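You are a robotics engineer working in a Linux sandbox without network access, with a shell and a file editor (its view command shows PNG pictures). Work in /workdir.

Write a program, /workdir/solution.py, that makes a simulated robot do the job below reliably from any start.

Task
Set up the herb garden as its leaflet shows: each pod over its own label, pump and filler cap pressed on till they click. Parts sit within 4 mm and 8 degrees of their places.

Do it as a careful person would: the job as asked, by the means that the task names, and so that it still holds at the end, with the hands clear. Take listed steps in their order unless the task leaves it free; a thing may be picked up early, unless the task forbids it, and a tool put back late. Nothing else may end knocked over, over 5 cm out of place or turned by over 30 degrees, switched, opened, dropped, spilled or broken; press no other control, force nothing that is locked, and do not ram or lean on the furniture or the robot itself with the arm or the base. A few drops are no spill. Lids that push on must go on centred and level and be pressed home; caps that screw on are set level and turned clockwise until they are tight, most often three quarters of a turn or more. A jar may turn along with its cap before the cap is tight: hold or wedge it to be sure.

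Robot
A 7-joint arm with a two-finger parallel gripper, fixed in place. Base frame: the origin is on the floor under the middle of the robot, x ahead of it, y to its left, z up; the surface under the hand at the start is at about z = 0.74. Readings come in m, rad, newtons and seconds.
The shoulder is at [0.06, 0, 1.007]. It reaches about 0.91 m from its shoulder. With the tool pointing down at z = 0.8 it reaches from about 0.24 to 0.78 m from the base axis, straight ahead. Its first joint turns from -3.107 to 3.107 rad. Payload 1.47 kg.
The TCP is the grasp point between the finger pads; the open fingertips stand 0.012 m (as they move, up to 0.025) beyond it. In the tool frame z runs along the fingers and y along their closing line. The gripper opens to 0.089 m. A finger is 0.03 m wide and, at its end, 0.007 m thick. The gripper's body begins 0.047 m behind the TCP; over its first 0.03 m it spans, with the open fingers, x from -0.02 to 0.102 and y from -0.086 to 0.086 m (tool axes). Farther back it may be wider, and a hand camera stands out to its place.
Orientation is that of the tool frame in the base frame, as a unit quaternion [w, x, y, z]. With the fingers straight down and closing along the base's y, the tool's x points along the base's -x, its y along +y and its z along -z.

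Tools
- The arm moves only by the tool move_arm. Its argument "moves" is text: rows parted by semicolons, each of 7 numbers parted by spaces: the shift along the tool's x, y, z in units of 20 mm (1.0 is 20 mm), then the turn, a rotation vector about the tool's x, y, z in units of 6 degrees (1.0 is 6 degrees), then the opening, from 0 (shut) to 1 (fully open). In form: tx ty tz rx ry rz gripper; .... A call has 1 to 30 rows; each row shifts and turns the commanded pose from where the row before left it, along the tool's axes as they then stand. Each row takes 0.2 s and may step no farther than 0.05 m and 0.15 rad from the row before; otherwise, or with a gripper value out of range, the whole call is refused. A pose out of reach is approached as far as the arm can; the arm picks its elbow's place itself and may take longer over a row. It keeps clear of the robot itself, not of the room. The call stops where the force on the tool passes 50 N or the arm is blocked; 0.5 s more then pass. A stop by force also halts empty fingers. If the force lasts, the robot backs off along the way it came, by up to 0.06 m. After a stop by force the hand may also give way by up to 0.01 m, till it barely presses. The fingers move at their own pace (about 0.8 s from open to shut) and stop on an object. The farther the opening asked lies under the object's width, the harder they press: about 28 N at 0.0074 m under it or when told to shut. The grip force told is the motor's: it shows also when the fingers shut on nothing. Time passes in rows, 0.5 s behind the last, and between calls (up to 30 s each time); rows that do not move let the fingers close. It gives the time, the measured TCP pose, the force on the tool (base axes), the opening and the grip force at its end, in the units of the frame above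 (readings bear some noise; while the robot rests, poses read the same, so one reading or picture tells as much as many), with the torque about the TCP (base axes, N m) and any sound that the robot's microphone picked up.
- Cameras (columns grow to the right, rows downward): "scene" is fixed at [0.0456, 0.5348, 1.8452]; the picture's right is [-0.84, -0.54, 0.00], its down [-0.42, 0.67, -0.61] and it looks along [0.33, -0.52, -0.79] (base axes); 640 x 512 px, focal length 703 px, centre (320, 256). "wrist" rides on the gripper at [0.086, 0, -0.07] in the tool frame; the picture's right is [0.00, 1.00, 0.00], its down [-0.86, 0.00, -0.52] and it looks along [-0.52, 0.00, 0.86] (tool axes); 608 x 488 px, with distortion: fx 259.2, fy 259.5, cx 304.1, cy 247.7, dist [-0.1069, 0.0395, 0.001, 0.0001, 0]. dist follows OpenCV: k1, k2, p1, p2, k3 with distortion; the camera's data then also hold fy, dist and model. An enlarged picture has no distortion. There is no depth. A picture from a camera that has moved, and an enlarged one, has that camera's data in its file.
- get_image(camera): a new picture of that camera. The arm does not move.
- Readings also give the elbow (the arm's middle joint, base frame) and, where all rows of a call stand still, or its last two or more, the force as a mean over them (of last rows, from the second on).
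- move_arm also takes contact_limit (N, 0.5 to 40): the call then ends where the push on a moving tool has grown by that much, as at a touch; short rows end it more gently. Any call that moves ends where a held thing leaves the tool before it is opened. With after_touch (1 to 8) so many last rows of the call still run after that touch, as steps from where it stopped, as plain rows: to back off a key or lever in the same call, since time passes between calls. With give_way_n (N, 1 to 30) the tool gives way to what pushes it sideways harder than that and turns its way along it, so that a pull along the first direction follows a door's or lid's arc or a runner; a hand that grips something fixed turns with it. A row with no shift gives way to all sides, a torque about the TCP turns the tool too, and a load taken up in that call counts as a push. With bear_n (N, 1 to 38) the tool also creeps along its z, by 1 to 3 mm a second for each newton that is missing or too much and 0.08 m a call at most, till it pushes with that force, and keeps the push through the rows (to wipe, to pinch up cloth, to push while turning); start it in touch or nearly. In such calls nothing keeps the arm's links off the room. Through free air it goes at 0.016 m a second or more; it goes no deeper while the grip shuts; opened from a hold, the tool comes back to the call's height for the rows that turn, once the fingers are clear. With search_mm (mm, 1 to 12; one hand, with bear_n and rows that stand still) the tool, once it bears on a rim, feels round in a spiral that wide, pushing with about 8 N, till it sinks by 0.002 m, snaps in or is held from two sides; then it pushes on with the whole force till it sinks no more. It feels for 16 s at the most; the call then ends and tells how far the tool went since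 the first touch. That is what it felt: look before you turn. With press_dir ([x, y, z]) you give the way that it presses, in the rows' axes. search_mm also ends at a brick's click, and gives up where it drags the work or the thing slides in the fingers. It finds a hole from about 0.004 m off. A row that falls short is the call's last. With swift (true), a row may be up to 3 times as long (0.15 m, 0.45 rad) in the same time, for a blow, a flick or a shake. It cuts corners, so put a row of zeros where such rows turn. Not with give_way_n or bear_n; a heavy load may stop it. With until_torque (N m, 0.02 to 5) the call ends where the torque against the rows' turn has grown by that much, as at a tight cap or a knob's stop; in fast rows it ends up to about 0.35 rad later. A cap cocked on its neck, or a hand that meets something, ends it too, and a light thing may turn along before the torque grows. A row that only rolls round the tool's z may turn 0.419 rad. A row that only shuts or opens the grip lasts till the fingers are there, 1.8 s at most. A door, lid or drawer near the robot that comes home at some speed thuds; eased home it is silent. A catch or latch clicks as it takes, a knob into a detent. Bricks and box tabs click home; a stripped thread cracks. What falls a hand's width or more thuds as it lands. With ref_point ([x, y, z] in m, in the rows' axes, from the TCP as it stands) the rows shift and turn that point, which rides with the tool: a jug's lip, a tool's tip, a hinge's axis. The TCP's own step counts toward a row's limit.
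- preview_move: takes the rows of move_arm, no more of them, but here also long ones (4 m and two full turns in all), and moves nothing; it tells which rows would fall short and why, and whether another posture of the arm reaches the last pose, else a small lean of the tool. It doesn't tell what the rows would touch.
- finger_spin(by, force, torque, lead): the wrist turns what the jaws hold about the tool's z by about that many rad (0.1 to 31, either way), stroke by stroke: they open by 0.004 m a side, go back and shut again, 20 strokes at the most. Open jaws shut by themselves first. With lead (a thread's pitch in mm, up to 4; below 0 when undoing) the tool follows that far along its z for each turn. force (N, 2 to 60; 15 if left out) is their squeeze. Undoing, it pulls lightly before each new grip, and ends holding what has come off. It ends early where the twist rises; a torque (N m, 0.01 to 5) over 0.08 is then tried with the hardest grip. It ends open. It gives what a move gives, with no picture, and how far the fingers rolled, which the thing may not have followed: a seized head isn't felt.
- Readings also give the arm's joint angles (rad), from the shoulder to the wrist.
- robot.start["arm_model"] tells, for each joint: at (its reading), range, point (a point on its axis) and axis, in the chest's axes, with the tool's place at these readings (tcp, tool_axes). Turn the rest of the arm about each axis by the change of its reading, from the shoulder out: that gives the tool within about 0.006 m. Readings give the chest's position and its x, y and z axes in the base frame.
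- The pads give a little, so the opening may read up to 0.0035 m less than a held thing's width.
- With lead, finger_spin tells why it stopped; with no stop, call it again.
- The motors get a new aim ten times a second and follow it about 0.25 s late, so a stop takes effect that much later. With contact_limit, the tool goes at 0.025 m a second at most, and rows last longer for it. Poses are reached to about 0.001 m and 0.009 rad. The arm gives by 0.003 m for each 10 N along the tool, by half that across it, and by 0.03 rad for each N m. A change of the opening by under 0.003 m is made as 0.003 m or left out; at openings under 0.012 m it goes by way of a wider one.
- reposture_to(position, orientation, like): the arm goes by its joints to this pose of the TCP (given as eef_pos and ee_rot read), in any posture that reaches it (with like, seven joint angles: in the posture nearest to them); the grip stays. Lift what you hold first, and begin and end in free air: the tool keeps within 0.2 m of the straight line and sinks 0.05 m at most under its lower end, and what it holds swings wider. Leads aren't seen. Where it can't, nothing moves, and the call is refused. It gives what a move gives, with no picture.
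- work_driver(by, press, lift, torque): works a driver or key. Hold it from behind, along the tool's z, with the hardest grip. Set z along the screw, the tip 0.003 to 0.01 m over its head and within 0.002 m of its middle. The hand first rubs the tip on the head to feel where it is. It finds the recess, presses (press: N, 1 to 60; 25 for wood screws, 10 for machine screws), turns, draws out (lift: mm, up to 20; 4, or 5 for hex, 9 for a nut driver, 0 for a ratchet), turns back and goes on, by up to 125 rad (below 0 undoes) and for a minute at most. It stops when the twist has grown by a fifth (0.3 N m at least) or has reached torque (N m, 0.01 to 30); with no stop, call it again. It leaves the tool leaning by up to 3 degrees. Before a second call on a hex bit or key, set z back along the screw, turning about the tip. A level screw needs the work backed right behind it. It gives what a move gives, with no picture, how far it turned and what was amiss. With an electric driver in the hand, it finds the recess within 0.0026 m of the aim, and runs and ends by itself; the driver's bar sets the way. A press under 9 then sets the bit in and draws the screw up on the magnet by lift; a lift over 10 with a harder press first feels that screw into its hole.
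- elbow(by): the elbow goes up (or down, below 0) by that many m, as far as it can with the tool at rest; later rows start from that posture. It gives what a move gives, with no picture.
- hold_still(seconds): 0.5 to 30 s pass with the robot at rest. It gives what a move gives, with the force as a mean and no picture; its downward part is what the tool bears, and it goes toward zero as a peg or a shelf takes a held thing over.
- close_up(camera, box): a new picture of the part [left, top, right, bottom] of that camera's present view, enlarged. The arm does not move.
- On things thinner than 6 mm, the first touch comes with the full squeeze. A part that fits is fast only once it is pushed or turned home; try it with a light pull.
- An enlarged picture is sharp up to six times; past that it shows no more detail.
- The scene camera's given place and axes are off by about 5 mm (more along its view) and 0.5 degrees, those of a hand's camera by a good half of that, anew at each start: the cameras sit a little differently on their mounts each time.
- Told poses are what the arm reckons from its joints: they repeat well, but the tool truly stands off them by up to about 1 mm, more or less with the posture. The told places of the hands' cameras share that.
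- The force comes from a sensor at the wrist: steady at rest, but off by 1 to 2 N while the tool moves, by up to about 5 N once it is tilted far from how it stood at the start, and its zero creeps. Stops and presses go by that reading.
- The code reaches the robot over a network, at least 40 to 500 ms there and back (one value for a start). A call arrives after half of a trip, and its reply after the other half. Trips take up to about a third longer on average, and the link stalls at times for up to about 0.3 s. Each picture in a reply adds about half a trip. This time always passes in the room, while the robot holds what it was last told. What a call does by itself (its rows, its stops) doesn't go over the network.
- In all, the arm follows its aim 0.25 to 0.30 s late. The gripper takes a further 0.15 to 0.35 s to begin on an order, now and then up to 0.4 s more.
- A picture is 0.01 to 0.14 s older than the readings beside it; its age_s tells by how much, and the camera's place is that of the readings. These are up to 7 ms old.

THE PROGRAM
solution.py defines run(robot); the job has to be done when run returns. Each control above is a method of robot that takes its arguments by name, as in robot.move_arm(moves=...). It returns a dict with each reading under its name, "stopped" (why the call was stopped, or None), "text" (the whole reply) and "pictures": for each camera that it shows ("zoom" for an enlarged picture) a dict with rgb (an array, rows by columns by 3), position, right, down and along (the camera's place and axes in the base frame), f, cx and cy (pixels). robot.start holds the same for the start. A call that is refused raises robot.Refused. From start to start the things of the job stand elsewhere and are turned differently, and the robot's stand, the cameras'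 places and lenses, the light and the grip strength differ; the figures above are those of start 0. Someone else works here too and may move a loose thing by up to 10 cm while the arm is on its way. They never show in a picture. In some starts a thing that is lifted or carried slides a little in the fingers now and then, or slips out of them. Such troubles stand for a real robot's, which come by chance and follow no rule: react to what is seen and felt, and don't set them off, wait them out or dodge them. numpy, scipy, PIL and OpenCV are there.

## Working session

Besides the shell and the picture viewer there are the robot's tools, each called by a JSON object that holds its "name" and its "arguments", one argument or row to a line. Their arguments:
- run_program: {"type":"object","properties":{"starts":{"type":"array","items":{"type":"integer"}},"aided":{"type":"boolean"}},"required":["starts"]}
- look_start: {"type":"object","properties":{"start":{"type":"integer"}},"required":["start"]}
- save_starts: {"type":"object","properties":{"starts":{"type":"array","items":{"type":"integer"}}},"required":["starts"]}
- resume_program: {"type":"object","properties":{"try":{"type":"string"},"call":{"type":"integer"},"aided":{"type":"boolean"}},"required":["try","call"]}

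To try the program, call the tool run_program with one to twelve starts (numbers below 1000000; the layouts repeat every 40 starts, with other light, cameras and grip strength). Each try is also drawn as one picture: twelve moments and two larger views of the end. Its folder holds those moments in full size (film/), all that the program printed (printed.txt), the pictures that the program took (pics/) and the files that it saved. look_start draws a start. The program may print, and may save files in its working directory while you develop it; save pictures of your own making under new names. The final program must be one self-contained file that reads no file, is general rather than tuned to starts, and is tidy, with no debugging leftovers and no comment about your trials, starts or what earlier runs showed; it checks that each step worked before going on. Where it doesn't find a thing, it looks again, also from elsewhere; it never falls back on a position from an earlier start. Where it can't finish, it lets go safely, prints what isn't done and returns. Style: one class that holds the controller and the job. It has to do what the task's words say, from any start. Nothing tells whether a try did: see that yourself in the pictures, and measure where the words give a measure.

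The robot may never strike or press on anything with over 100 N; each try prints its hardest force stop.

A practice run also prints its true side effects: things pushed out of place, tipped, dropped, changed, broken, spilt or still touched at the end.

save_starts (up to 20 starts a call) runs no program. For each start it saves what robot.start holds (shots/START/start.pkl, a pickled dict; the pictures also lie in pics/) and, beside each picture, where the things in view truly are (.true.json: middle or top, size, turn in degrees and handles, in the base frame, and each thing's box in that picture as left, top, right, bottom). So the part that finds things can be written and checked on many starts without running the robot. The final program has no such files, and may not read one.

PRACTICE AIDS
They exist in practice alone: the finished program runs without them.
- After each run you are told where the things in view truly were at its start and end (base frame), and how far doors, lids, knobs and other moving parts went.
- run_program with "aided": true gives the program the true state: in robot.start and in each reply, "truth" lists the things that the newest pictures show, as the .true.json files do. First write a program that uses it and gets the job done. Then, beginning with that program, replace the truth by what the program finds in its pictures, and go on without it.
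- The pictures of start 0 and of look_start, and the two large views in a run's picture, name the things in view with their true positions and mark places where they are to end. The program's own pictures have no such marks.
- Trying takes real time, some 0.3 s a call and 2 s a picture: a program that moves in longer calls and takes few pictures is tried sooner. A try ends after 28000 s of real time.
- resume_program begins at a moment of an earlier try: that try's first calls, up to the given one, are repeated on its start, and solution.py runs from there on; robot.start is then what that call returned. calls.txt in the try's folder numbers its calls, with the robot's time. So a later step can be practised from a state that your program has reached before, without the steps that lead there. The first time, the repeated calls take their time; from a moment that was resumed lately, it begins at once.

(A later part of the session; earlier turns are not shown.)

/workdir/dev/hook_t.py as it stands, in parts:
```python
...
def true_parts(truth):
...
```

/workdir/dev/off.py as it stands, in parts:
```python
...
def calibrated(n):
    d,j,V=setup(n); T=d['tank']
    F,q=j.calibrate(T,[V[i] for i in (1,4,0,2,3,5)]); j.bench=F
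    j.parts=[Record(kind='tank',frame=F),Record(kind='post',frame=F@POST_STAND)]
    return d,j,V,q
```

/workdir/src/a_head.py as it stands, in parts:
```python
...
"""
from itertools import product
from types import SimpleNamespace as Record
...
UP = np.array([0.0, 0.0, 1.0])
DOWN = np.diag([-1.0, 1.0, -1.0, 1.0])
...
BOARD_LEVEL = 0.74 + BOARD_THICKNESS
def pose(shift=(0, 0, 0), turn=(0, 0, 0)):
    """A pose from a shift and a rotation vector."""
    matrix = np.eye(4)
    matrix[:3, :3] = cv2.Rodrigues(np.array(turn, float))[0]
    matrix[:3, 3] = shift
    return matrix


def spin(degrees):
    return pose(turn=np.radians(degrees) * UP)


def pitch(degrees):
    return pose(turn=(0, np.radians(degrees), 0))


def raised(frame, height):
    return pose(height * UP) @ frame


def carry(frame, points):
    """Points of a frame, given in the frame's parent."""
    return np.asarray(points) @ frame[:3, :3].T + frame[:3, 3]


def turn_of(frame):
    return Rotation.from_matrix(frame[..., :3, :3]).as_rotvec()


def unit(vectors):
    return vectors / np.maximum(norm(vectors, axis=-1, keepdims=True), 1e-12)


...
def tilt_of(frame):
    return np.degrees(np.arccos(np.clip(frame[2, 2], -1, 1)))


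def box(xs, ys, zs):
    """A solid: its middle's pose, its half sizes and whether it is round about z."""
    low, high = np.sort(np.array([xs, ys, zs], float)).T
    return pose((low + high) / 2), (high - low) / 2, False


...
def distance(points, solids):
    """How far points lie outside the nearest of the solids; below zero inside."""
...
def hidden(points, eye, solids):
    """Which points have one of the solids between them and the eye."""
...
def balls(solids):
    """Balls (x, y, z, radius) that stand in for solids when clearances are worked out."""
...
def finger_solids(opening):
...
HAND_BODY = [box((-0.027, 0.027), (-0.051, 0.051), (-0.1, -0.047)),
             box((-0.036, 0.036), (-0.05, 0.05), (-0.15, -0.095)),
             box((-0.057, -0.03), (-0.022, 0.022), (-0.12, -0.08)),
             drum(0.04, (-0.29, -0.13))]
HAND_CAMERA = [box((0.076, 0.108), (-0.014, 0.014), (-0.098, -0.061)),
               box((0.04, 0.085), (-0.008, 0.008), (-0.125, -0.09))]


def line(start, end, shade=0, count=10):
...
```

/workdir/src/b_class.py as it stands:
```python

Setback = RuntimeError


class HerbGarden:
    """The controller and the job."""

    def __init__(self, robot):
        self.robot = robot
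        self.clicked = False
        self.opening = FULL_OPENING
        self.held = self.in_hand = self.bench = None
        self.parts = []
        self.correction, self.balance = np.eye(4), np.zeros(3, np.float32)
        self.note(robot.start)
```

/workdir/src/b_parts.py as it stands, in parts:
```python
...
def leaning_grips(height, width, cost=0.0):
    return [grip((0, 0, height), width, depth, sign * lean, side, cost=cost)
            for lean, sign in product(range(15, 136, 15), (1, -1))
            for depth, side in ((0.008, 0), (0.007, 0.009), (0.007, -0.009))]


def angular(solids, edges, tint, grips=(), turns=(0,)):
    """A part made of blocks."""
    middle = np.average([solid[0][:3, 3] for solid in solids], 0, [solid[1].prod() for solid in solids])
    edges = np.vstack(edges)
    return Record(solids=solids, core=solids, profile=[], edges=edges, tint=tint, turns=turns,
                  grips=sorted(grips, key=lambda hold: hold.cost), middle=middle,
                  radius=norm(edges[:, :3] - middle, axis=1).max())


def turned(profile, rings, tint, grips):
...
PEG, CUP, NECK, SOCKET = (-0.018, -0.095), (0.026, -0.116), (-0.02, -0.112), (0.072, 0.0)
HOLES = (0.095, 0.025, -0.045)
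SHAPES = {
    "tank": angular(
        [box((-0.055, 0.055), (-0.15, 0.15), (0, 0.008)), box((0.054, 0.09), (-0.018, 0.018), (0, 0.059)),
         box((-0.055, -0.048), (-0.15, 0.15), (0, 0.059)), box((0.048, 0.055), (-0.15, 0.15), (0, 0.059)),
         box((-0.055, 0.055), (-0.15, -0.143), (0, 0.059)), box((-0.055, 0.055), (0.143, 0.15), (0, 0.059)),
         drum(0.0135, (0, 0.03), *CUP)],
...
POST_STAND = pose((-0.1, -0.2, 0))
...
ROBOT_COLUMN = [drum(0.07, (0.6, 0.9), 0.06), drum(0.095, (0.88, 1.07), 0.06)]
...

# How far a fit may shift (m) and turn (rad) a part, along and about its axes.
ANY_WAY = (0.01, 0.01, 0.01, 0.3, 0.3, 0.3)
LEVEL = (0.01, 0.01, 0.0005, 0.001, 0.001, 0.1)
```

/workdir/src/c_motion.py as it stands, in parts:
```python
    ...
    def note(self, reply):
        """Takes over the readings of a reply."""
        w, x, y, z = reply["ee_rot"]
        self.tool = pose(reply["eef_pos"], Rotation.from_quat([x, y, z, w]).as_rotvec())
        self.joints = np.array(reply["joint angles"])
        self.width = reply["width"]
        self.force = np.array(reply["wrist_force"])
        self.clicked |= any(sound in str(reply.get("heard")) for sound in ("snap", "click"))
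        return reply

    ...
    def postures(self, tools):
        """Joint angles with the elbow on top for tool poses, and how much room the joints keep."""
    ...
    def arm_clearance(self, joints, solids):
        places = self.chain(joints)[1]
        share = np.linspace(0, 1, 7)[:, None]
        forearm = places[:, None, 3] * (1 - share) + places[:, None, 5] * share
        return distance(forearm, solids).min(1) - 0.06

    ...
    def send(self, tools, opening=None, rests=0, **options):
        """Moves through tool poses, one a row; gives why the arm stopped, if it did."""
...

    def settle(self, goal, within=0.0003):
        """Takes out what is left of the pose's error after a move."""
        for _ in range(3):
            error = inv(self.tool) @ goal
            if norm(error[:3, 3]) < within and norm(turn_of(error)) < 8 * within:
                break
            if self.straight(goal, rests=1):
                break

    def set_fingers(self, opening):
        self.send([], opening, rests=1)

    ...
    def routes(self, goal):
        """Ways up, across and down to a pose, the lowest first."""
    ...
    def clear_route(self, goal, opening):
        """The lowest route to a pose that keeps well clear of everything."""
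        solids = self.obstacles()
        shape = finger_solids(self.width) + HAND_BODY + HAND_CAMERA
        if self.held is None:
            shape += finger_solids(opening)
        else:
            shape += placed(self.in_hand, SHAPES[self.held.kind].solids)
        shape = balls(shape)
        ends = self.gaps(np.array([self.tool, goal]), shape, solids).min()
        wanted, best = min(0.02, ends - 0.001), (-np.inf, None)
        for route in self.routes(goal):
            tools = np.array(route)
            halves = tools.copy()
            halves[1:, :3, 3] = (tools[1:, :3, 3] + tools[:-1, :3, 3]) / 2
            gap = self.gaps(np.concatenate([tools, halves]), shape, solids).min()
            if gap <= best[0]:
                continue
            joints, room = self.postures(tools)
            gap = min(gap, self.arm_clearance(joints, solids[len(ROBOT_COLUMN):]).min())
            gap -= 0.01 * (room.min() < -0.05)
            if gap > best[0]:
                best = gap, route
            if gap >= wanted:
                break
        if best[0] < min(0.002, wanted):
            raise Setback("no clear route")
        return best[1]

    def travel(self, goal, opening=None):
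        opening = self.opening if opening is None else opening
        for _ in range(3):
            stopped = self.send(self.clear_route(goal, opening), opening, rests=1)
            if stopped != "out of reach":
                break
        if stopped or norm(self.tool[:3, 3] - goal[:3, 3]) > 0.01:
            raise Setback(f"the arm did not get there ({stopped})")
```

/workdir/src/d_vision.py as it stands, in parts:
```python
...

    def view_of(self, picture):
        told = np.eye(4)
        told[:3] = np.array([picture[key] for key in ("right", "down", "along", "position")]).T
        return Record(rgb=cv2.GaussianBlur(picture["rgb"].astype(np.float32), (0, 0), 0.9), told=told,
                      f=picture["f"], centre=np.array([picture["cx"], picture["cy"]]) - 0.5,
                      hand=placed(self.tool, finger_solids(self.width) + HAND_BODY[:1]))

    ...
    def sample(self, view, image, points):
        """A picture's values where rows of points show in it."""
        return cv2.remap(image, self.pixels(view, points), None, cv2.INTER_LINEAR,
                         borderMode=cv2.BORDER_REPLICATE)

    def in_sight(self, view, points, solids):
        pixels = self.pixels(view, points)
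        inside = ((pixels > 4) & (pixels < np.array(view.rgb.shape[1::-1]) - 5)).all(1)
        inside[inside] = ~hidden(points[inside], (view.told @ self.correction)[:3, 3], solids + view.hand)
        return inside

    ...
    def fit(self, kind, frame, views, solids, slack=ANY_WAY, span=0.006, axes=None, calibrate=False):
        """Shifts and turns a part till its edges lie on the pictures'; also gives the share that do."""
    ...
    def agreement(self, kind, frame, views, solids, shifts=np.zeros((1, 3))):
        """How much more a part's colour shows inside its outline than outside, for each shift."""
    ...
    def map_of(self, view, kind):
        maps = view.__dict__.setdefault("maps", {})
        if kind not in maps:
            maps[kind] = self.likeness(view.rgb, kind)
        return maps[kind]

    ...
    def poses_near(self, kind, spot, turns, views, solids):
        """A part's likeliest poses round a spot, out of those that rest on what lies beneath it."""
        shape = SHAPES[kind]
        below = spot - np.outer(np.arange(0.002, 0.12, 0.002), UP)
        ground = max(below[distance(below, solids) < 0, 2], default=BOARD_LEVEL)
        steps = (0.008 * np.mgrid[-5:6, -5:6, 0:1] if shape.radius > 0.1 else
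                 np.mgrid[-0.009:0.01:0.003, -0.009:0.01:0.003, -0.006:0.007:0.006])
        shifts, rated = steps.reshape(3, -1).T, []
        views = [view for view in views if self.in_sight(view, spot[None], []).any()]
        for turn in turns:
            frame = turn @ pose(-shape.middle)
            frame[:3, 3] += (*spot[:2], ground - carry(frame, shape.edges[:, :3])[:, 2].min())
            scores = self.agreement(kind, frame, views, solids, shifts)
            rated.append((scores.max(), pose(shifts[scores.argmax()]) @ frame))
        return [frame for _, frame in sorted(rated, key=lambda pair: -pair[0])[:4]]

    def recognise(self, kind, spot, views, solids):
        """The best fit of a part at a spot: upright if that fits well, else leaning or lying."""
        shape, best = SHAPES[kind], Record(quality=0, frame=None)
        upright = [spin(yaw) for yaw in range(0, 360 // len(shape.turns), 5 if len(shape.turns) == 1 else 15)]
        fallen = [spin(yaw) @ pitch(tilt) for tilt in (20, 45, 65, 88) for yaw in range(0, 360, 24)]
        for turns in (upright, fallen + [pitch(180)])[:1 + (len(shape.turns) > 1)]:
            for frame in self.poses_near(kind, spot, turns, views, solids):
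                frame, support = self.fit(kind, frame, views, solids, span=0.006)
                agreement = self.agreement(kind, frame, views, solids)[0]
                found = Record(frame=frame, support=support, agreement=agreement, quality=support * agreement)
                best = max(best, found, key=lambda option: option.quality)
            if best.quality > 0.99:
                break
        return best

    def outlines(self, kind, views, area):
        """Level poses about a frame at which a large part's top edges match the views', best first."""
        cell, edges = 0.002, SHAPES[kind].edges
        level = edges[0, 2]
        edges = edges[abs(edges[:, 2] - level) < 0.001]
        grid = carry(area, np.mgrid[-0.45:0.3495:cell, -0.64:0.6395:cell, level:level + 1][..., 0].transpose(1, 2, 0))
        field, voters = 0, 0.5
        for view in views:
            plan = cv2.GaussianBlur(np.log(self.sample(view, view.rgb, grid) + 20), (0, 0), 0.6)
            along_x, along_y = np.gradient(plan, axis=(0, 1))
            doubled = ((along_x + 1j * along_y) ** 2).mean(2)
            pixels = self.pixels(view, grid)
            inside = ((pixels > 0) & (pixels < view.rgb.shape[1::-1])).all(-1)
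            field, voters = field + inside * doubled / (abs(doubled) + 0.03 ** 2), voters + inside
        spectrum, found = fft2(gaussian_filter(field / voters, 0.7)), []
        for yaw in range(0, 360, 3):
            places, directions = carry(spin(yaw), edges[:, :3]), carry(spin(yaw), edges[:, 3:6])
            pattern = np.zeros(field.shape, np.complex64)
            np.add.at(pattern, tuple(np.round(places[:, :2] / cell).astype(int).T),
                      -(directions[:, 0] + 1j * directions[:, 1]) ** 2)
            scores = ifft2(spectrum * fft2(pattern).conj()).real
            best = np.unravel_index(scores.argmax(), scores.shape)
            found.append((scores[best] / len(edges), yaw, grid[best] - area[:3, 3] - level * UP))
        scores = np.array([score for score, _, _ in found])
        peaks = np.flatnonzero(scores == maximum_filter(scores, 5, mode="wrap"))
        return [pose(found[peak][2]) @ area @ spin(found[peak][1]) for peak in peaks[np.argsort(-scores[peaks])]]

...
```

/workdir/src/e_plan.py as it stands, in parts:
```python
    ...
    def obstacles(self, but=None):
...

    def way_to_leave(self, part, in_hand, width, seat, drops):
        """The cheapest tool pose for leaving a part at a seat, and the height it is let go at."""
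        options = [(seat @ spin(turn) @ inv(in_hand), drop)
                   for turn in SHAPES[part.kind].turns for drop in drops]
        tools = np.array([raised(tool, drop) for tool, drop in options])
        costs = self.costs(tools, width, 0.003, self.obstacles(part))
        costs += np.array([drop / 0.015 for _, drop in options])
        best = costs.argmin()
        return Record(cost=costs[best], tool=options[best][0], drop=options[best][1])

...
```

View /tmp/m.png

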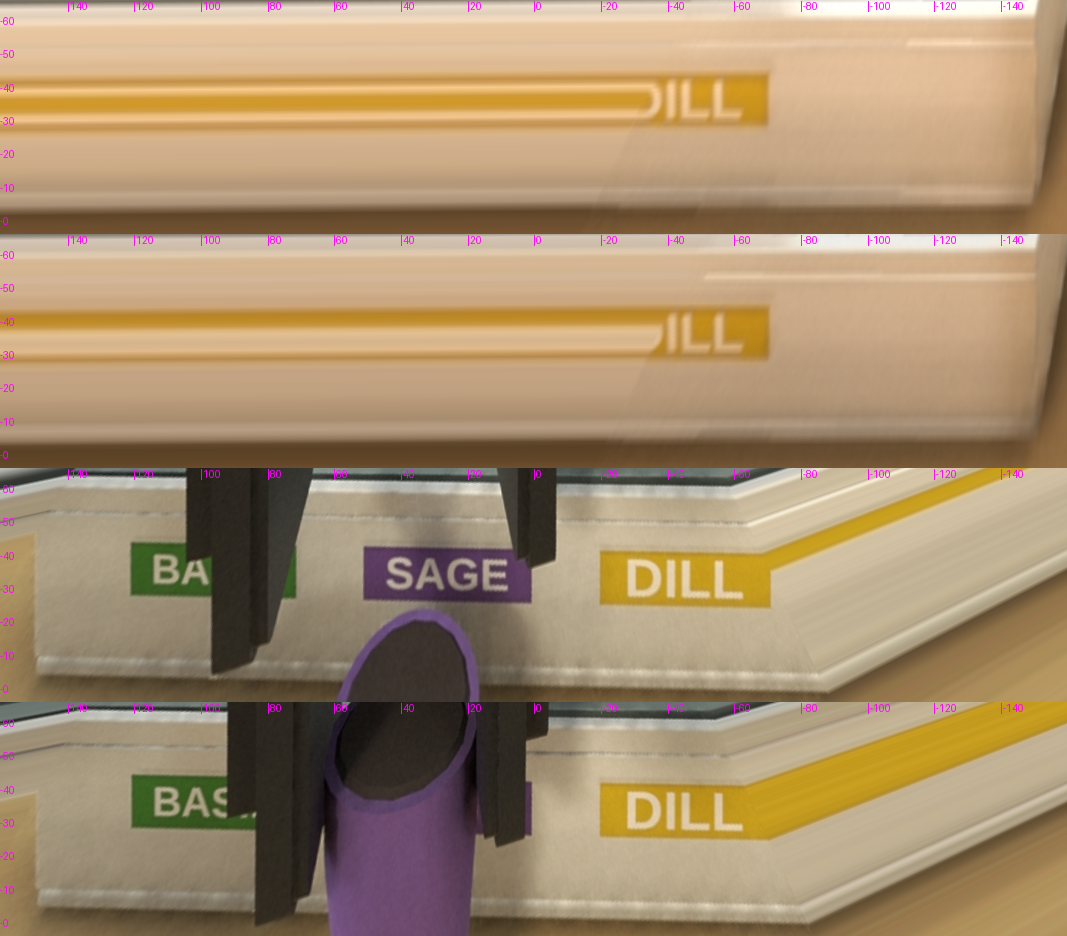

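```bash
cd /workdir; ls runs/013_start15 runs/013_start15/pics | head -20; df -h /workdir | tail -1; du -sh runs
python3 - <<'E'
p='/workdir/src/a_head.py'; s=open(p).read()
s=s.replace("from itertools import product","from itertools import permutations, product")
s=s.replace('''def box(xs, ys, zs):''','''def grounded(kind, frame, level):
    """A part's pose, raised or lowered till its lowest point is at a level."""
    return raised(frame, level - carry(frame, SHAPES[kind].edges[:, :3])[:, 2].min())


def box(xs, ys, zs):''')
s=s.replace('''               box((0.04, 0.085), (-0.008, 0.008), (-0.125, -0.09))]
''','''               box((0.04, 0.085), (-0.008, 0.008), (-0.125, -0.09))]
CAMERA = pose((0.086, 0, -0.07)) @ pitch(-31.1) @ spin(90)
''')
open(p,'w').write(s)

p='/workdir/src/b_parts.py'; s=open(p).read()
s=s.replace("((0.008, 0), (0.007, 0.009), (0.007, -0.009))","((0.008, 0), (0.006, 0.011), (0.006, -0.011))")
s=s.replace('''    edges = np.vstack(edges)
    return Record(''','''    edges = np.vstack(edges)
    hands = {width: balls(finger_solids(width + 0.002) + HAND_BODY + HAND_CAMERA)
             for width in {hold.width for hold in grips}}
    grips = [hold for hold in grips if (distance(carry(hold.tool, hands[hold.width][:, :3]), solids)
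                                        > hands[hold.width][:, 3]).all()]
    return Record(''')
s=s.replace('''# How far a fit may shift''','''

def step(kind, owner, place, mouth, sight=(0, 0, 0.025), drops=(0,), press=None):
    """A part's place on its owner, how high above that it enters, and how to get it there."""
    return Record(kind=kind, owner=owner, place=pose(place), mouth=mouth, sight=np.array(sight),
                  drops=drops, press=press, part=None)


def leaflet_steps(tank, herbs):
    falls = (0, 0.003, 0.006, 0.01)
    deck = step("deck", tank, (0, 0, 0.052), 0.034, (-0.09, 0, 0.03))
    baskets = [step("basket", deck, (0, y, -0.032), 0.038, drops=falls) for y in HOLES]
    post = step("post", tank, (*SOCKET, 0.022), 0.038)
    return [step("pump", tank, (*PEG, 0.008), 0.008, press=(0.012, 0.028)),
            step("float", tank, (*CUP, 0.008), 0.022), deck, *baskets,
            *(step(herb, basket, (0, 0, 0.0035), 0.0465, drops=falls) for herb, basket in zip(herbs, baskets)),
            *(step("dome", basket, (0, 0, 0.0412), 0.018, drops=falls[:3]) for basket in baskets),
            step("cap", deck, (*NECK, 0.006), 0.008, press=(0.0, 0.016)),
            post, step("lamp", post, (0, 0, 0.168), 0.022, (0, 0, 0.04))]


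HERBS = ("basil", "sage", "dill")
KIT = ("post", "deck", "lamp", "cap", "float", *HERBS, *["dome"] * 3, *["basket"] * 3, "pump")

# How far a fit may shift''')
s=s.replace("LEVEL = (0.01, 0.01, 0.0005, 0.001, 0.001, 0.1)\n","""LEVEL = (0.01, 0.01, 0.0005, 0.001, 0.001, 0.1)
NUDGED = (0.002, 0.002, 0.0001, 0.001, 0.001, 0.02)
IN_THE_FINGERS = (0.0004, 0.0005, 0.003, 0.015, 0.07, 0.015)
""")
open(p,'w').write(s)

p='/workdir/src/b_class.py'; s=open(p).read()
s=s.replace('''        self.held = self.in_hand = self.bench = None
        self.parts = []
''','''        self.held = self.hold = self.in_hand = self.taken_at = self.bench = None
        self.tank = Record(kind="tank", frame=None, seated=True)
        self.parts = [self.tank] + [Record(kind=kind, frame=None, seated=False) for kind in KIT]
        self.false_finds = []
''')
open(p,'w').write(s)

p='/workdir/src/c_motion.py'; s=open(p).read()
s=s.replace('''        self.width = reply["width"]
''','''        self.width, self.squeeze = reply["width"], reply["gripper_force"]
''')
a=s.index("    def settle"); b=s.index("    def set_fingers")
s=s[:a]+'''    def centre(self, point, target):
        """Takes out what a move has left of the sideways error of a point that rides with the tool."""
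        for _ in range(4):
            error = (target - carry(self.tool, point)) * (1, 1, 0)
            if norm(error) < 0.0004 or self.send([pose(0.7 * error) @ self.tool], rests=1):
                break

'''+s[b:]
a=s.index("        ends = self.gaps(np.array([self.tool, goal])"); b=s.index("    def travel")
s=s[:a]+'''        ends = self.gaps(np.array([self.tool, goal]), shape, solids).min(0)
        wanted, best = np.minimum(0.02, ends - 0.001), (np.inf, None)
        for route in self.routes(goal):
            tools = np.array(route)
            halves = tools.copy()
            halves[1:, :3, 3] = (tools[1:, :3, 3] + tools[:-1, :3, 3]) / 2
            gaps = self.gaps(np.concatenate([tools, halves]), shape, solids).min(0)
            lack = (wanted - gaps).max()
            if lack >= best[0] or (gaps < np.minimum(0.002, wanted)).any():
                continue
            joints, room = self.postures(tools)
            lack = max(lack, 0.01 - self.arm_clearance(joints, solids[len(ROBOT_COLUMN):]).min())
            lack += 0.01 * (room.min() < -0.05)
            best = min(best, (lack, route), key=lambda option: option[0])
            if lack <= 0:
                break
        if best[0] > 0.03:
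            raise Setback("no clear route")
        return best[1]

'''+s[b:]
open(p,'w').write(s)

p='/workdir/src/e_plan.py'; s=open(p).read()
s=s[:s.index("    def way_to_leave")]+'''    def way(self, part, hold, frame, drops=(0,), in_hand=None):
        """The cheapest tool pose for a grip on a part at a pose, and from how high it would be let go."""
        tool = hold.tool if in_hand is None else inv(in_hand)
        options = [(frame @ spin(turn) @ tool, drop) for turn in SHAPES[part.kind].turns for drop in drops]
        costs = self.costs(np.array([raised(*option) for option in options]), hold.width,
                           0.005 if frame is part.frame else 0.003, self.obstacles(part))
        costs += np.array([drop / 0.015 for _, drop in options])
        tool, drop = options[costs.argmin()]
        return Record(cost=hold.cost / 2 + costs.min(), hold=hold, tool=tool, drop=drop)

    def plan(self, part, seat, drops):
        """The cheapest way to take a part so that it can be left at a seat."""
        best = Record(cost=np.inf)
        for hold in SHAPES[part.kind].grips:
            if hold.cost + 1 > best.cost:
                break
            way = self.way(part, hold, part.frame)
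            if way.cost < best.cost:
                way.cost += self.way(part, hold, seat, drops).cost
                best = min(best, way, key=lambda option: option.cost)
        return best

    def free_places(self, part):
        """Two places on the board with much room round them and within easy reach."""
        places = carry(self.bench, np.mgrid[-0.2:0.09:0.02, -0.32:0.33:0.02, 0:1].reshape(3, -1).T)
        others = [solid for solid in self.obstacles(part) if carry(solid[0], solid[1])[2] > BOARD_LEVEL + 0.002]
        merit = (np.minimum(distance(places + 0.01 * UP, others), 0.12)
                 - 0.3 * np.maximum(abs(norm(places[:, :2], axis=1) - 0.48) - 0.1, 0))
        first = places[merit.argmax()]
        return first, places[np.where(norm(places - first, axis=1) > 0.12, merit, -1).argmax()]

    def detour(self, part, seat, drops):
        """The cheapest way to put a part down elsewhere, so that a new grip can take it to its seat."""
        shape, best = SHAPES[part.kind], Record(cost=np.inf)
        takes, leaves = (sorted((self.way(part, hold, *end) for hold in shape.grips), key=lambda way: way.cost)[:14]
                         for end in ((part.frame,), (seat, drops)))
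        rests = [spin(yaw) @ pitch(90 if len(shape.turns) > 1 else 0) for yaw in range(0, 360, 45)]
        for place, rest in product(self.free_places(part), [np.eye(4)] + rests):
            stage = grounded(part.kind, pose(place) @ rest @ pose(-shape.middle), BOARD_LEVEL)
            there, onward = ([way.cost + self.way(part, way.hold, stage).cost if way.cost < best.cost else np.inf
                              for way in ways] for ways in (takes, leaves))
            if min(there) + min(onward) < best.cost:
                best = takes[np.argmin(there)]
                best = Record(cost=min(there) + min(onward), hold=best.hold, tool=best.tool, stage=stage)
        return best

    def viewpoint(self, part, views):
        """A tool pose with a clear view of a part, from another side than the views so far."""
        shape, solids = SHAPES[part.kind], self.obstacles(part)
        middle, edges = carry(part.frame, shape.middle), carry(part.frame, shape.edges[::3, :3])
        tools = np.array([pose(middle) @ spin(yaw) @ pitch(lean) @ DOWN @ pose((-0.02, 0, -shape.radius - back))
                          for yaw, lean, back in product(range(0, 360, 30), (0, 20, -20), (0.06, 0.13))])
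        eyes = (tools @ CAMERA)[:, :3, 3]
        costs = self.costs(tools, self.opening, 0, self.obstacles()) + 4 * norm(eyes - middle, axis=1)
        costs += 0.15 * norm(turn_of(inv(self.tool) @ tools), axis=1)
        costs += [5 * hidden(edges, eye, solids).mean() for eye in eyes]
        for view in views:
            costs += 8 * np.maximum(0.65 - norm(unit(eyes - middle) - unit(view.told[:3, 3] - middle), axis=1), 0)
        if costs.min() == np.inf:
            raise Setback(f"no view of the {part.kind}")
        return tools[costs.argmin()]
'''
open(p,'w').write(s)

p='/workdir/src/d_vision.py'; s=open(p).read()
s=s.replace('''    def view_of(self, picture):
''','''    def photograph(self, points):
        """A view of the hand camera, enlarged to take in the points."""
        lens = self.robot.start["pictures"]["wrist"]
        size, local = np.array(lens["rgb"].shape[1::-1]), carry(inv(self.tool @ CAMERA), points)
        slopes = np.clip(local[:, :2] / np.maximum(local[:, 2:], 0.01), -0.8, (0.8, 0.6))
        low, high = lens["f"] * np.array([slopes.min(0), slopes.max(0)]) + (lens["cx"], lens["cy"])
        half = np.clip(((high - low + 40) / size).max(), 0.25, 0.75) * size / 2
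        middle = np.clip((low + high) / 2, half + 1, size - half - 1)
        reply = self.robot.close_up(camera="wrist", box=[int(side) for side in (*middle - half, *middle + half)])
        return self.view_of(reply["pictures"]["zoom"])

    def view_of(self, picture):
''')
s=s.replace('''            frame = turn @ pose(-shape.middle)
            frame[:3, 3] += (*spot[:2], ground - carry(frame, shape.edges[:, :3])[:, 2].min())
''','''            frame = grounded(kind, pose(spot) @ turn @ pose(-shape.middle), ground)
''')
s=s.replace('''        steps = (0.008 * np.mgrid[-5:6, -5:6, 0:1] if shape.radius > 0.1 else
                 np.mgrid[-0.009:0.01:0.003, -0.009:0.01:0.003, -0.006:0.007:0.006])
''','''        steps = np.mgrid[-0.012:0.013:0.004, -0.012:0.013:0.004, -0.006:0.007:0.006]
''')
s=s.replace("key=lambda pair: -pair[0])[:4]]","key=lambda pair: -pair[0])[:3]]")
a=s.index("    def recognise"); b=s.index("    def outlines")
s=s[:a]+'''    def judge(self, kind, frames, views, solids):
        """The best fit of a part from several starting poses, with its quality from 0 to 1."""
        best = Record(quality=0, frame=None)
        for frame in frames:
            frame, support = self.fit(kind, frame, views, solids)
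            quality = support * (0.5 + 0.5 * (self.agreement(kind, frame, views, solids)[0] if SHAPES[kind].profile else 1))
            quality *= 0.8 ** sum(kind == other and norm(frame[:3, 3] - place) < 0.015 for other, place in self.false_finds)
            if quality > best.quality:
                best = Record(quality=quality, frame=frame, support=support)
        return best

    def candidates(self, part, views, solids):
        """Lists of poses that a part may be in, the likeliest and the quickest to try first."""
        kind = part.kind
        if part.frame is not None:
            yield [part.frame]
        if kind == "post":
            yield [self.bench @ POST_STAND]
        if SHAPES[kind].profile:
            spots = [spot for spot in self.spots(kind, views, self.bench) if distance(spot, solids) > -0.002][:12]
            fallen = [spin(yaw) @ pitch(tilt) for tilt in (20, 45, 65, 88) for yaw in range(0, 360, 24)]
            for turns, spot in product(([np.eye(4)], fallen + [pitch(180)]), spots):
                yield self.poses_near(kind, spot, turns, views, solids)
        else:
            for height in (0, 0.03, 0.06):
                rest = pitch(90) @ pose((-0.009, 0, 0)) if kind == "post" else np.eye(4)
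                yield self.outlines(kind, views, raised(self.bench, height), rest)[:4]

    def find(self, part, views):
        """Finds a part in the views, among the things that are not known to be something else."""
        solids, best = self.obstacles(part), Record(quality=0.4, frame=None)
        for frames in self.candidates(part, views, solids):
            found = self.judge(part.kind, frames, views, solids)
            if found.quality > best.quality and distance(carry(found.frame, SHAPES[part.kind].middle), solids) > -0.004:
                best = found
            if best.quality > 0.65:
                break
        part.frame = best.frame
        return best

'''+s[b:]
s=s.replace('''    def outlines(self, kind, views, area):
        """Level poses about a frame at which a large part's top edges match the views', best first."""
        cell, edges = 0.002, SHAPES[kind].edges
        level = edges[0, 2]
        edges = edges[abs(edges[:, 2] - level) < 0.001]
''','''    def outlines(self, kind, views, area, rest=np.eye(4)):
        """Poses on a level at which a large part's top edges match the views', best first."""
        cell, edges = 0.002, SHAPES[kind].edges
        edges = np.c_[carry(rest, edges[:, :3]), edges[:, 3:6] @ rest[:3, :3].T]
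        level = np.quantile(edges[:, 2], 0.65)
        edges = edges[abs(edges[:, 2] - level) < 0.002]
''')
s=s.replace("@ area @ spin(found[peak][1]) for peak","@ area @ spin(found[peak][1]) @ rest for peak")
s+='''
    def read_labels(self, views):
        """The herbs in the order of the holes, by the colours of the labels on the tank's front."""
        scores = np.zeros((len(HOLES), len(HERBS)))
        for (hole, y), view in product(enumerate(HOLES), views):
            patch = np.mgrid[-0.0552:0, y - 0.023:y + 0.024:0.002, 0.029:0.042:0.002].reshape(3, -1).T
            patch = carry(self.tank.frame, patch)
            patch = patch[self.in_sight(view, patch, self.obstacles())]
            if len(patch):
                scores[hole] += [self.sample(view, self.map_of(view, herb), patch[None]).sum() for herb in HERBS]
        order = max(permutations(range(3)), key=lambda order: scores[range(3), order].sum())
        if np.count_nonzero(scores[range(3), order] > 20) < 2:
            raise Setback("the labels cannot be read")
        return [HERBS[herb] for herb in order]
'''
open(p,'w').write(s)
E
cat > /tmp/t3.py <<'E'
exec(open('/workdir/dev/off.py').read())
H={'pump':.036,'float':.078,'deck':.026,'basket':.05,'dome':.031,'cap':.016,'post':.19,'lamp':.028}
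for n in eval(sys.argv[1]):
    d,j,V,q=calibrated(n); TP=true_parts(d['truth']); o=[]; t=time.time()
    for part in j.parts[1:]:
        kind=part.kind; r=j.find(part,V)
        if r.frame is None: o.append(kind.upper()+':none'); continue
        c=carry(r.frame,[-.039*(kind=='lamp'),0,H.get(kind,.055)/2]); p=min([p for p in TP if p.kind==kind],key=lambda p:norm(p.centre-c)); e=norm(p.centre-c)
        bad=e>.003 or abs(tilt_of(r.frame)-p.tilt)>6
        if bad or r.quality<.65: o.append(f"{kind.upper() if bad else kind}[{e*1e3:.0f}mm t{tilt_of(r.frame):.0f}/{p.tilt} s{r.support:.2f} q{r.quality:.2f}]")
    print(n,' '.join(o),f'{time.time()-t:.0f}s',flush=True)
E
sed -i "s/    j.parts=\[Record(kind='tank',frame=F),Record(kind='post',frame=F@POST_STAND)\]/    j.tank.frame=F/" dev/off.py
export OMP_NUM_THREADS=1 OPENBLAS_NUM_THREADS=1
(python3 /tmp/t3.py 'range(0,10)' > /tmp/a.txt 2>&1 & python3 /tmp/t3.py 'range(10,20)' > /tmp/b.txt 2>&1; wait); cat /tmp/a.txt /tmp/b.txt
```

```text
runs/013_start15:
calls.txt
film
film.png
log.txt
pics
printed.txt
shots.pkl
solution.py

runs/013_start15/pics:
000_scene.json
000_scene.png
000_wrist.json
000_wrist.png
003_zoom.json
003_zoom.png
011_zoom.json
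011_zoom.png
015_zoom.json
/dev/vda        252G  2.3G   79G   3% /
897M	runs
Traceback (most recent call last):
  File "/tmp/t3.py", line 6, in <module>
    kind=part.kind; r=j.find(part,V)
                      ~~~~~~^^^^^^^^
  File "<string>", line 731, in find
  File "<string>", line 718, in candidates
ValueError: The truth value of an array with more than one element is ambiguous. Use a.any() or a.all()
Traceback (most recent call last):
  File "/tmp/t3.py", line 6, in <module>
    kind=part.kind; r=j.find(part,V)
                      ~~~~~~^^^^^^^^
  File "<string>", line 731, in find
  File "<string>", line 718, in candidates
ValueError: The truth value of an array with more than one element is ambiguous. Use a.any() or a.all()
```

```bash
cd /workdir; python3 - <<'E'
p='/workdir/src/d_vision.py'; s=open(p).read()
s=s.replace('''            spots = [spot for spot in self.spots(kind, views, self.bench) if distance(spot, solids) > -0.002][:12]
''','''            spots = self.spots(kind, views, self.bench)
            spots = spots[distance(spots, solids) > -0.002][:12]
''')
s=s.replace("distance(carry(found.frame, SHAPES[part.kind].middle), solids) > -0.004","distance(carry(found.frame, [SHAPES[part.kind].middle]), solids)[0] > -0.004")
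s=s.replace('''        if SHAPES[kind].profile:
            spots''','''        if len(SHAPES[kind].profile):
            spots''').replace("if SHAPES[kind].profile else 1","if len(SHAPES[kind].profile) else 1")
open(p,'w').write(s)
E
export OMP_NUM_THREADS=1 OPENBLAS_NUM_THREADS=1
(python3 /tmp/t3.py 'range(0,10)' > /tmp/a.txt 2>&1 & python3 /tmp/t3.py 'range(10,20)' > /tmp/b.txt 2>&1; wait); cat /tmp/a.txt /tmp/b.txt
```

```text
0 POST[3mm t1/0 s0.83 q0.83] dill[1mm t1/0 s0.91 q0.63] DOME[3mm t12/13 s0.77 q0.66] dome[2mm t1/0 s0.79 q0.63] basket[2mm t1/0 s0.82 q0.63] BASKET[27mm t177/0 s0.60 q0.43] 44s
1 POST[619mm t89/0 s0.69 q0.69] LAMP[3mm t1/0 s0.89 q0.89] cap[1mm t1/0 s0.69 q0.59] FLOAT[4mm t2/0 s0.92 q0.87] basil[2mm t2/0 s0.84 q0.61] dill[3mm t2/0 s0.75 q0.53] DOME[4mm t0/0 s0.83 q0.74] DOME[10mm t166/0 s0.76 q0.65] basket[2mm t1/0 s0.85 q0.63] BASKET[33mm t173/0 s0.71 q0.47] BASKET[866mm t22/0 s0.69 q0.44] PUMP[11mm t178/0 s0.90 q0.66] 45s
2 POST[3mm t1/0 s0.89 q0.89] basil[1mm t2/0 s0.75 q0.60] DILL[3mm t6/0 s0.70 q0.47] dome[1mm t1/0 s0.77 q0.64] dome[1mm t1/0 s0.80 q0.62] basket[1mm t1/0 s0.88 q0.65] pump[2mm t3/0 s0.85 q0.62] 50s
3 POST[222mm t96/0 s0.64 q0.64] FLOAT[4mm t74/90 s0.75 q0.62] basil[2mm t4/0 s0.85 q0.62] DILL[4mm t54/49 s0.87 q0.67] 19s
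4 POST[12mm t8/0 s0.76 q0.76] basil[1mm t2/0 s0.76 q0.62] pump[1mm t2/0 s0.85 q0.61] 15s
5 POST[4mm t1/0 s0.87 q0.87] dill[3mm t5/0 s0.75 q0.52] dome[1mm t2/0 s0.82 q0.65] basket[1mm t73/75 s0.85 q0.61] pump[2mm t2/0 s0.85 q0.62] 44s
6 POST[4mm t1/0 s0.72 q0.72] basil[2mm t2/0 s0.80 q0.59] dill[1mm t2/0 s0.73 q0.50] 15s
7 CAP[3mm t0/0 s0.82 q0.73] FLOAT[3mm t2/0 s0.87 q0.78] dill[1mm t2/0 s0.82 q0.61] dome[2mm t0/0 s0.74 q0.65] 29s
8 POST[623mm t93/0 s0.67 q0.67] LAMP[3mm t3/0 s0.93 q0.93] CAP[4mm t1/0 s0.83 q0.75] float[2mm t1/0 s0.60 q0.44] basil[2mm t2/0 s0.78 q0.60] DILL[3mm t3/0 s0.87 q0.62] 21s
9 POST[4mm t1/0 s0.73 q0.73] LAMP[4mm t1/0 s0.81 q0.81] CAP[4mm t19/19 s0.89 q0.84] basil[1mm t2/0 s0.79 q0.62] dome[2mm t1/0 s0.79 q0.61] 25s
10 CAP[419mm t59/0 s0.67 q0.45] FLOAT[4mm t3/0 s0.93 q0.85] basil[2mm t2/0 s0.75 q0.60] SAGE[6mm t6/0 s0.77 q0.59] DILL[3mm t4/0 s0.67 q0.46] DOME[4mm t2/0 s0.80 q0.69] DOME[4mm t2/0 s0.78 q0.66] DOME[11mm t171/17 s0.79 q0.69] BASKET[3mm t1/0 s0.85 q0.69] PUMP[3mm t6/0 s0.85 q0.55] 30s
11 FLOAT[4mm t2/0 s0.95 q0.86] DILL[3mm t6/0 s0.73 q0.50] DOME[3mm t7/14 s0.77 q0.67] dome[1mm t2/0 s0.79 q0.62] DOME[3mm t7/14 s0.69 q0.60] pump[2mm t0/0 s0.87 q0.61] 50s
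12 basil[1mm t3/0 s0.75 q0.56] DILL[3mm t4/0 s0.77 q0.55] dome[1mm t1/0 s0.74 q0.62] dome[1mm t1/0 s0.74 q0.59] BASKET[29mm t175/0 s0.63 q0.46] 50s
13 POST[294mm t90/0 s0.79 q0.79] CAP[3mm t1/0 s0.76 q0.71] FLOAT[5mm t92/90 s0.94 q0.88] basil[1mm t2/0 s0.84 q0.62] SAGE[10mm t20/76 s0.57 q0.49] dill[1mm t2/0 s0.93 q0.62] 20s
14 POST[622mm t85/0 s0.75 q0.75] CAP[7mm t8/0 s0.72 q0.66] float[2mm t2/0 s0.59 q0.42] basil[1mm t1/0 s0.70 q0.52] sage[2mm t2/0 s0.70 q0.57] DILL[5mm t6/0 s0.80 q0.55] DOME[3mm t1/0 s0.72 q0.64] dome[3mm t1/0 s0.70 q0.63] BASKET[4mm t0/0 s0.87 q0.70] BASKET[4mm t1/0 s0.86 q0.69] 47s
15 cap[1mm t2/0 s0.66 q0.58] FLOAT[4mm t2/0 s0.92 q0.83] BASIL[3mm t6/0 s0.90 q0.65] dill[2mm t4/0 s0.82 q0.56] dome[2mm t1/0 s0.77 q0.65] dome[2mm t1/0 s0.75 q0.63] pump[3mm t1/0 s0.88 q0.59] 56s
16 POST[4mm t1/0 s0.86 q0.86] FLOAT[6mm t3/0 s0.92 q0.87] BASIL[3mm t6/0 s0.83 q0.62] dill[2mm t1/0 s0.75 q0.53] dome[2mm t0/0 s0.80 q0.65] DOME[7mm t61/12 s0.64 q0.57] pump[1mm t2/0 s0.89 q0.64] 47s
17 POST[3mm t1/0 s0.79 q0.79] FLOAT[5mm t3/0 s0.88 q0.81] basil[2mm t3/0 s0.77 q0.57] sage[1mm t1/0 s0.73 q0.60] PUMP[3mm t3/0 s0.83 q0.61] 17s
18 POST[622mm t90/0 s0.70 q0.70] CAP[3mm t26/24 s0.67 q0.61] BASIL[4mm t4/0 s0.76 q0.56] dill[2mm t3/0 s0.80 q0.55] 22s
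19 basil[2mm t2/0 s0.82 q0.64] dome[1mm t1/0 s0.80 q0.64] pump[1mm t1/0 s0.85 q0.61] 28s
```

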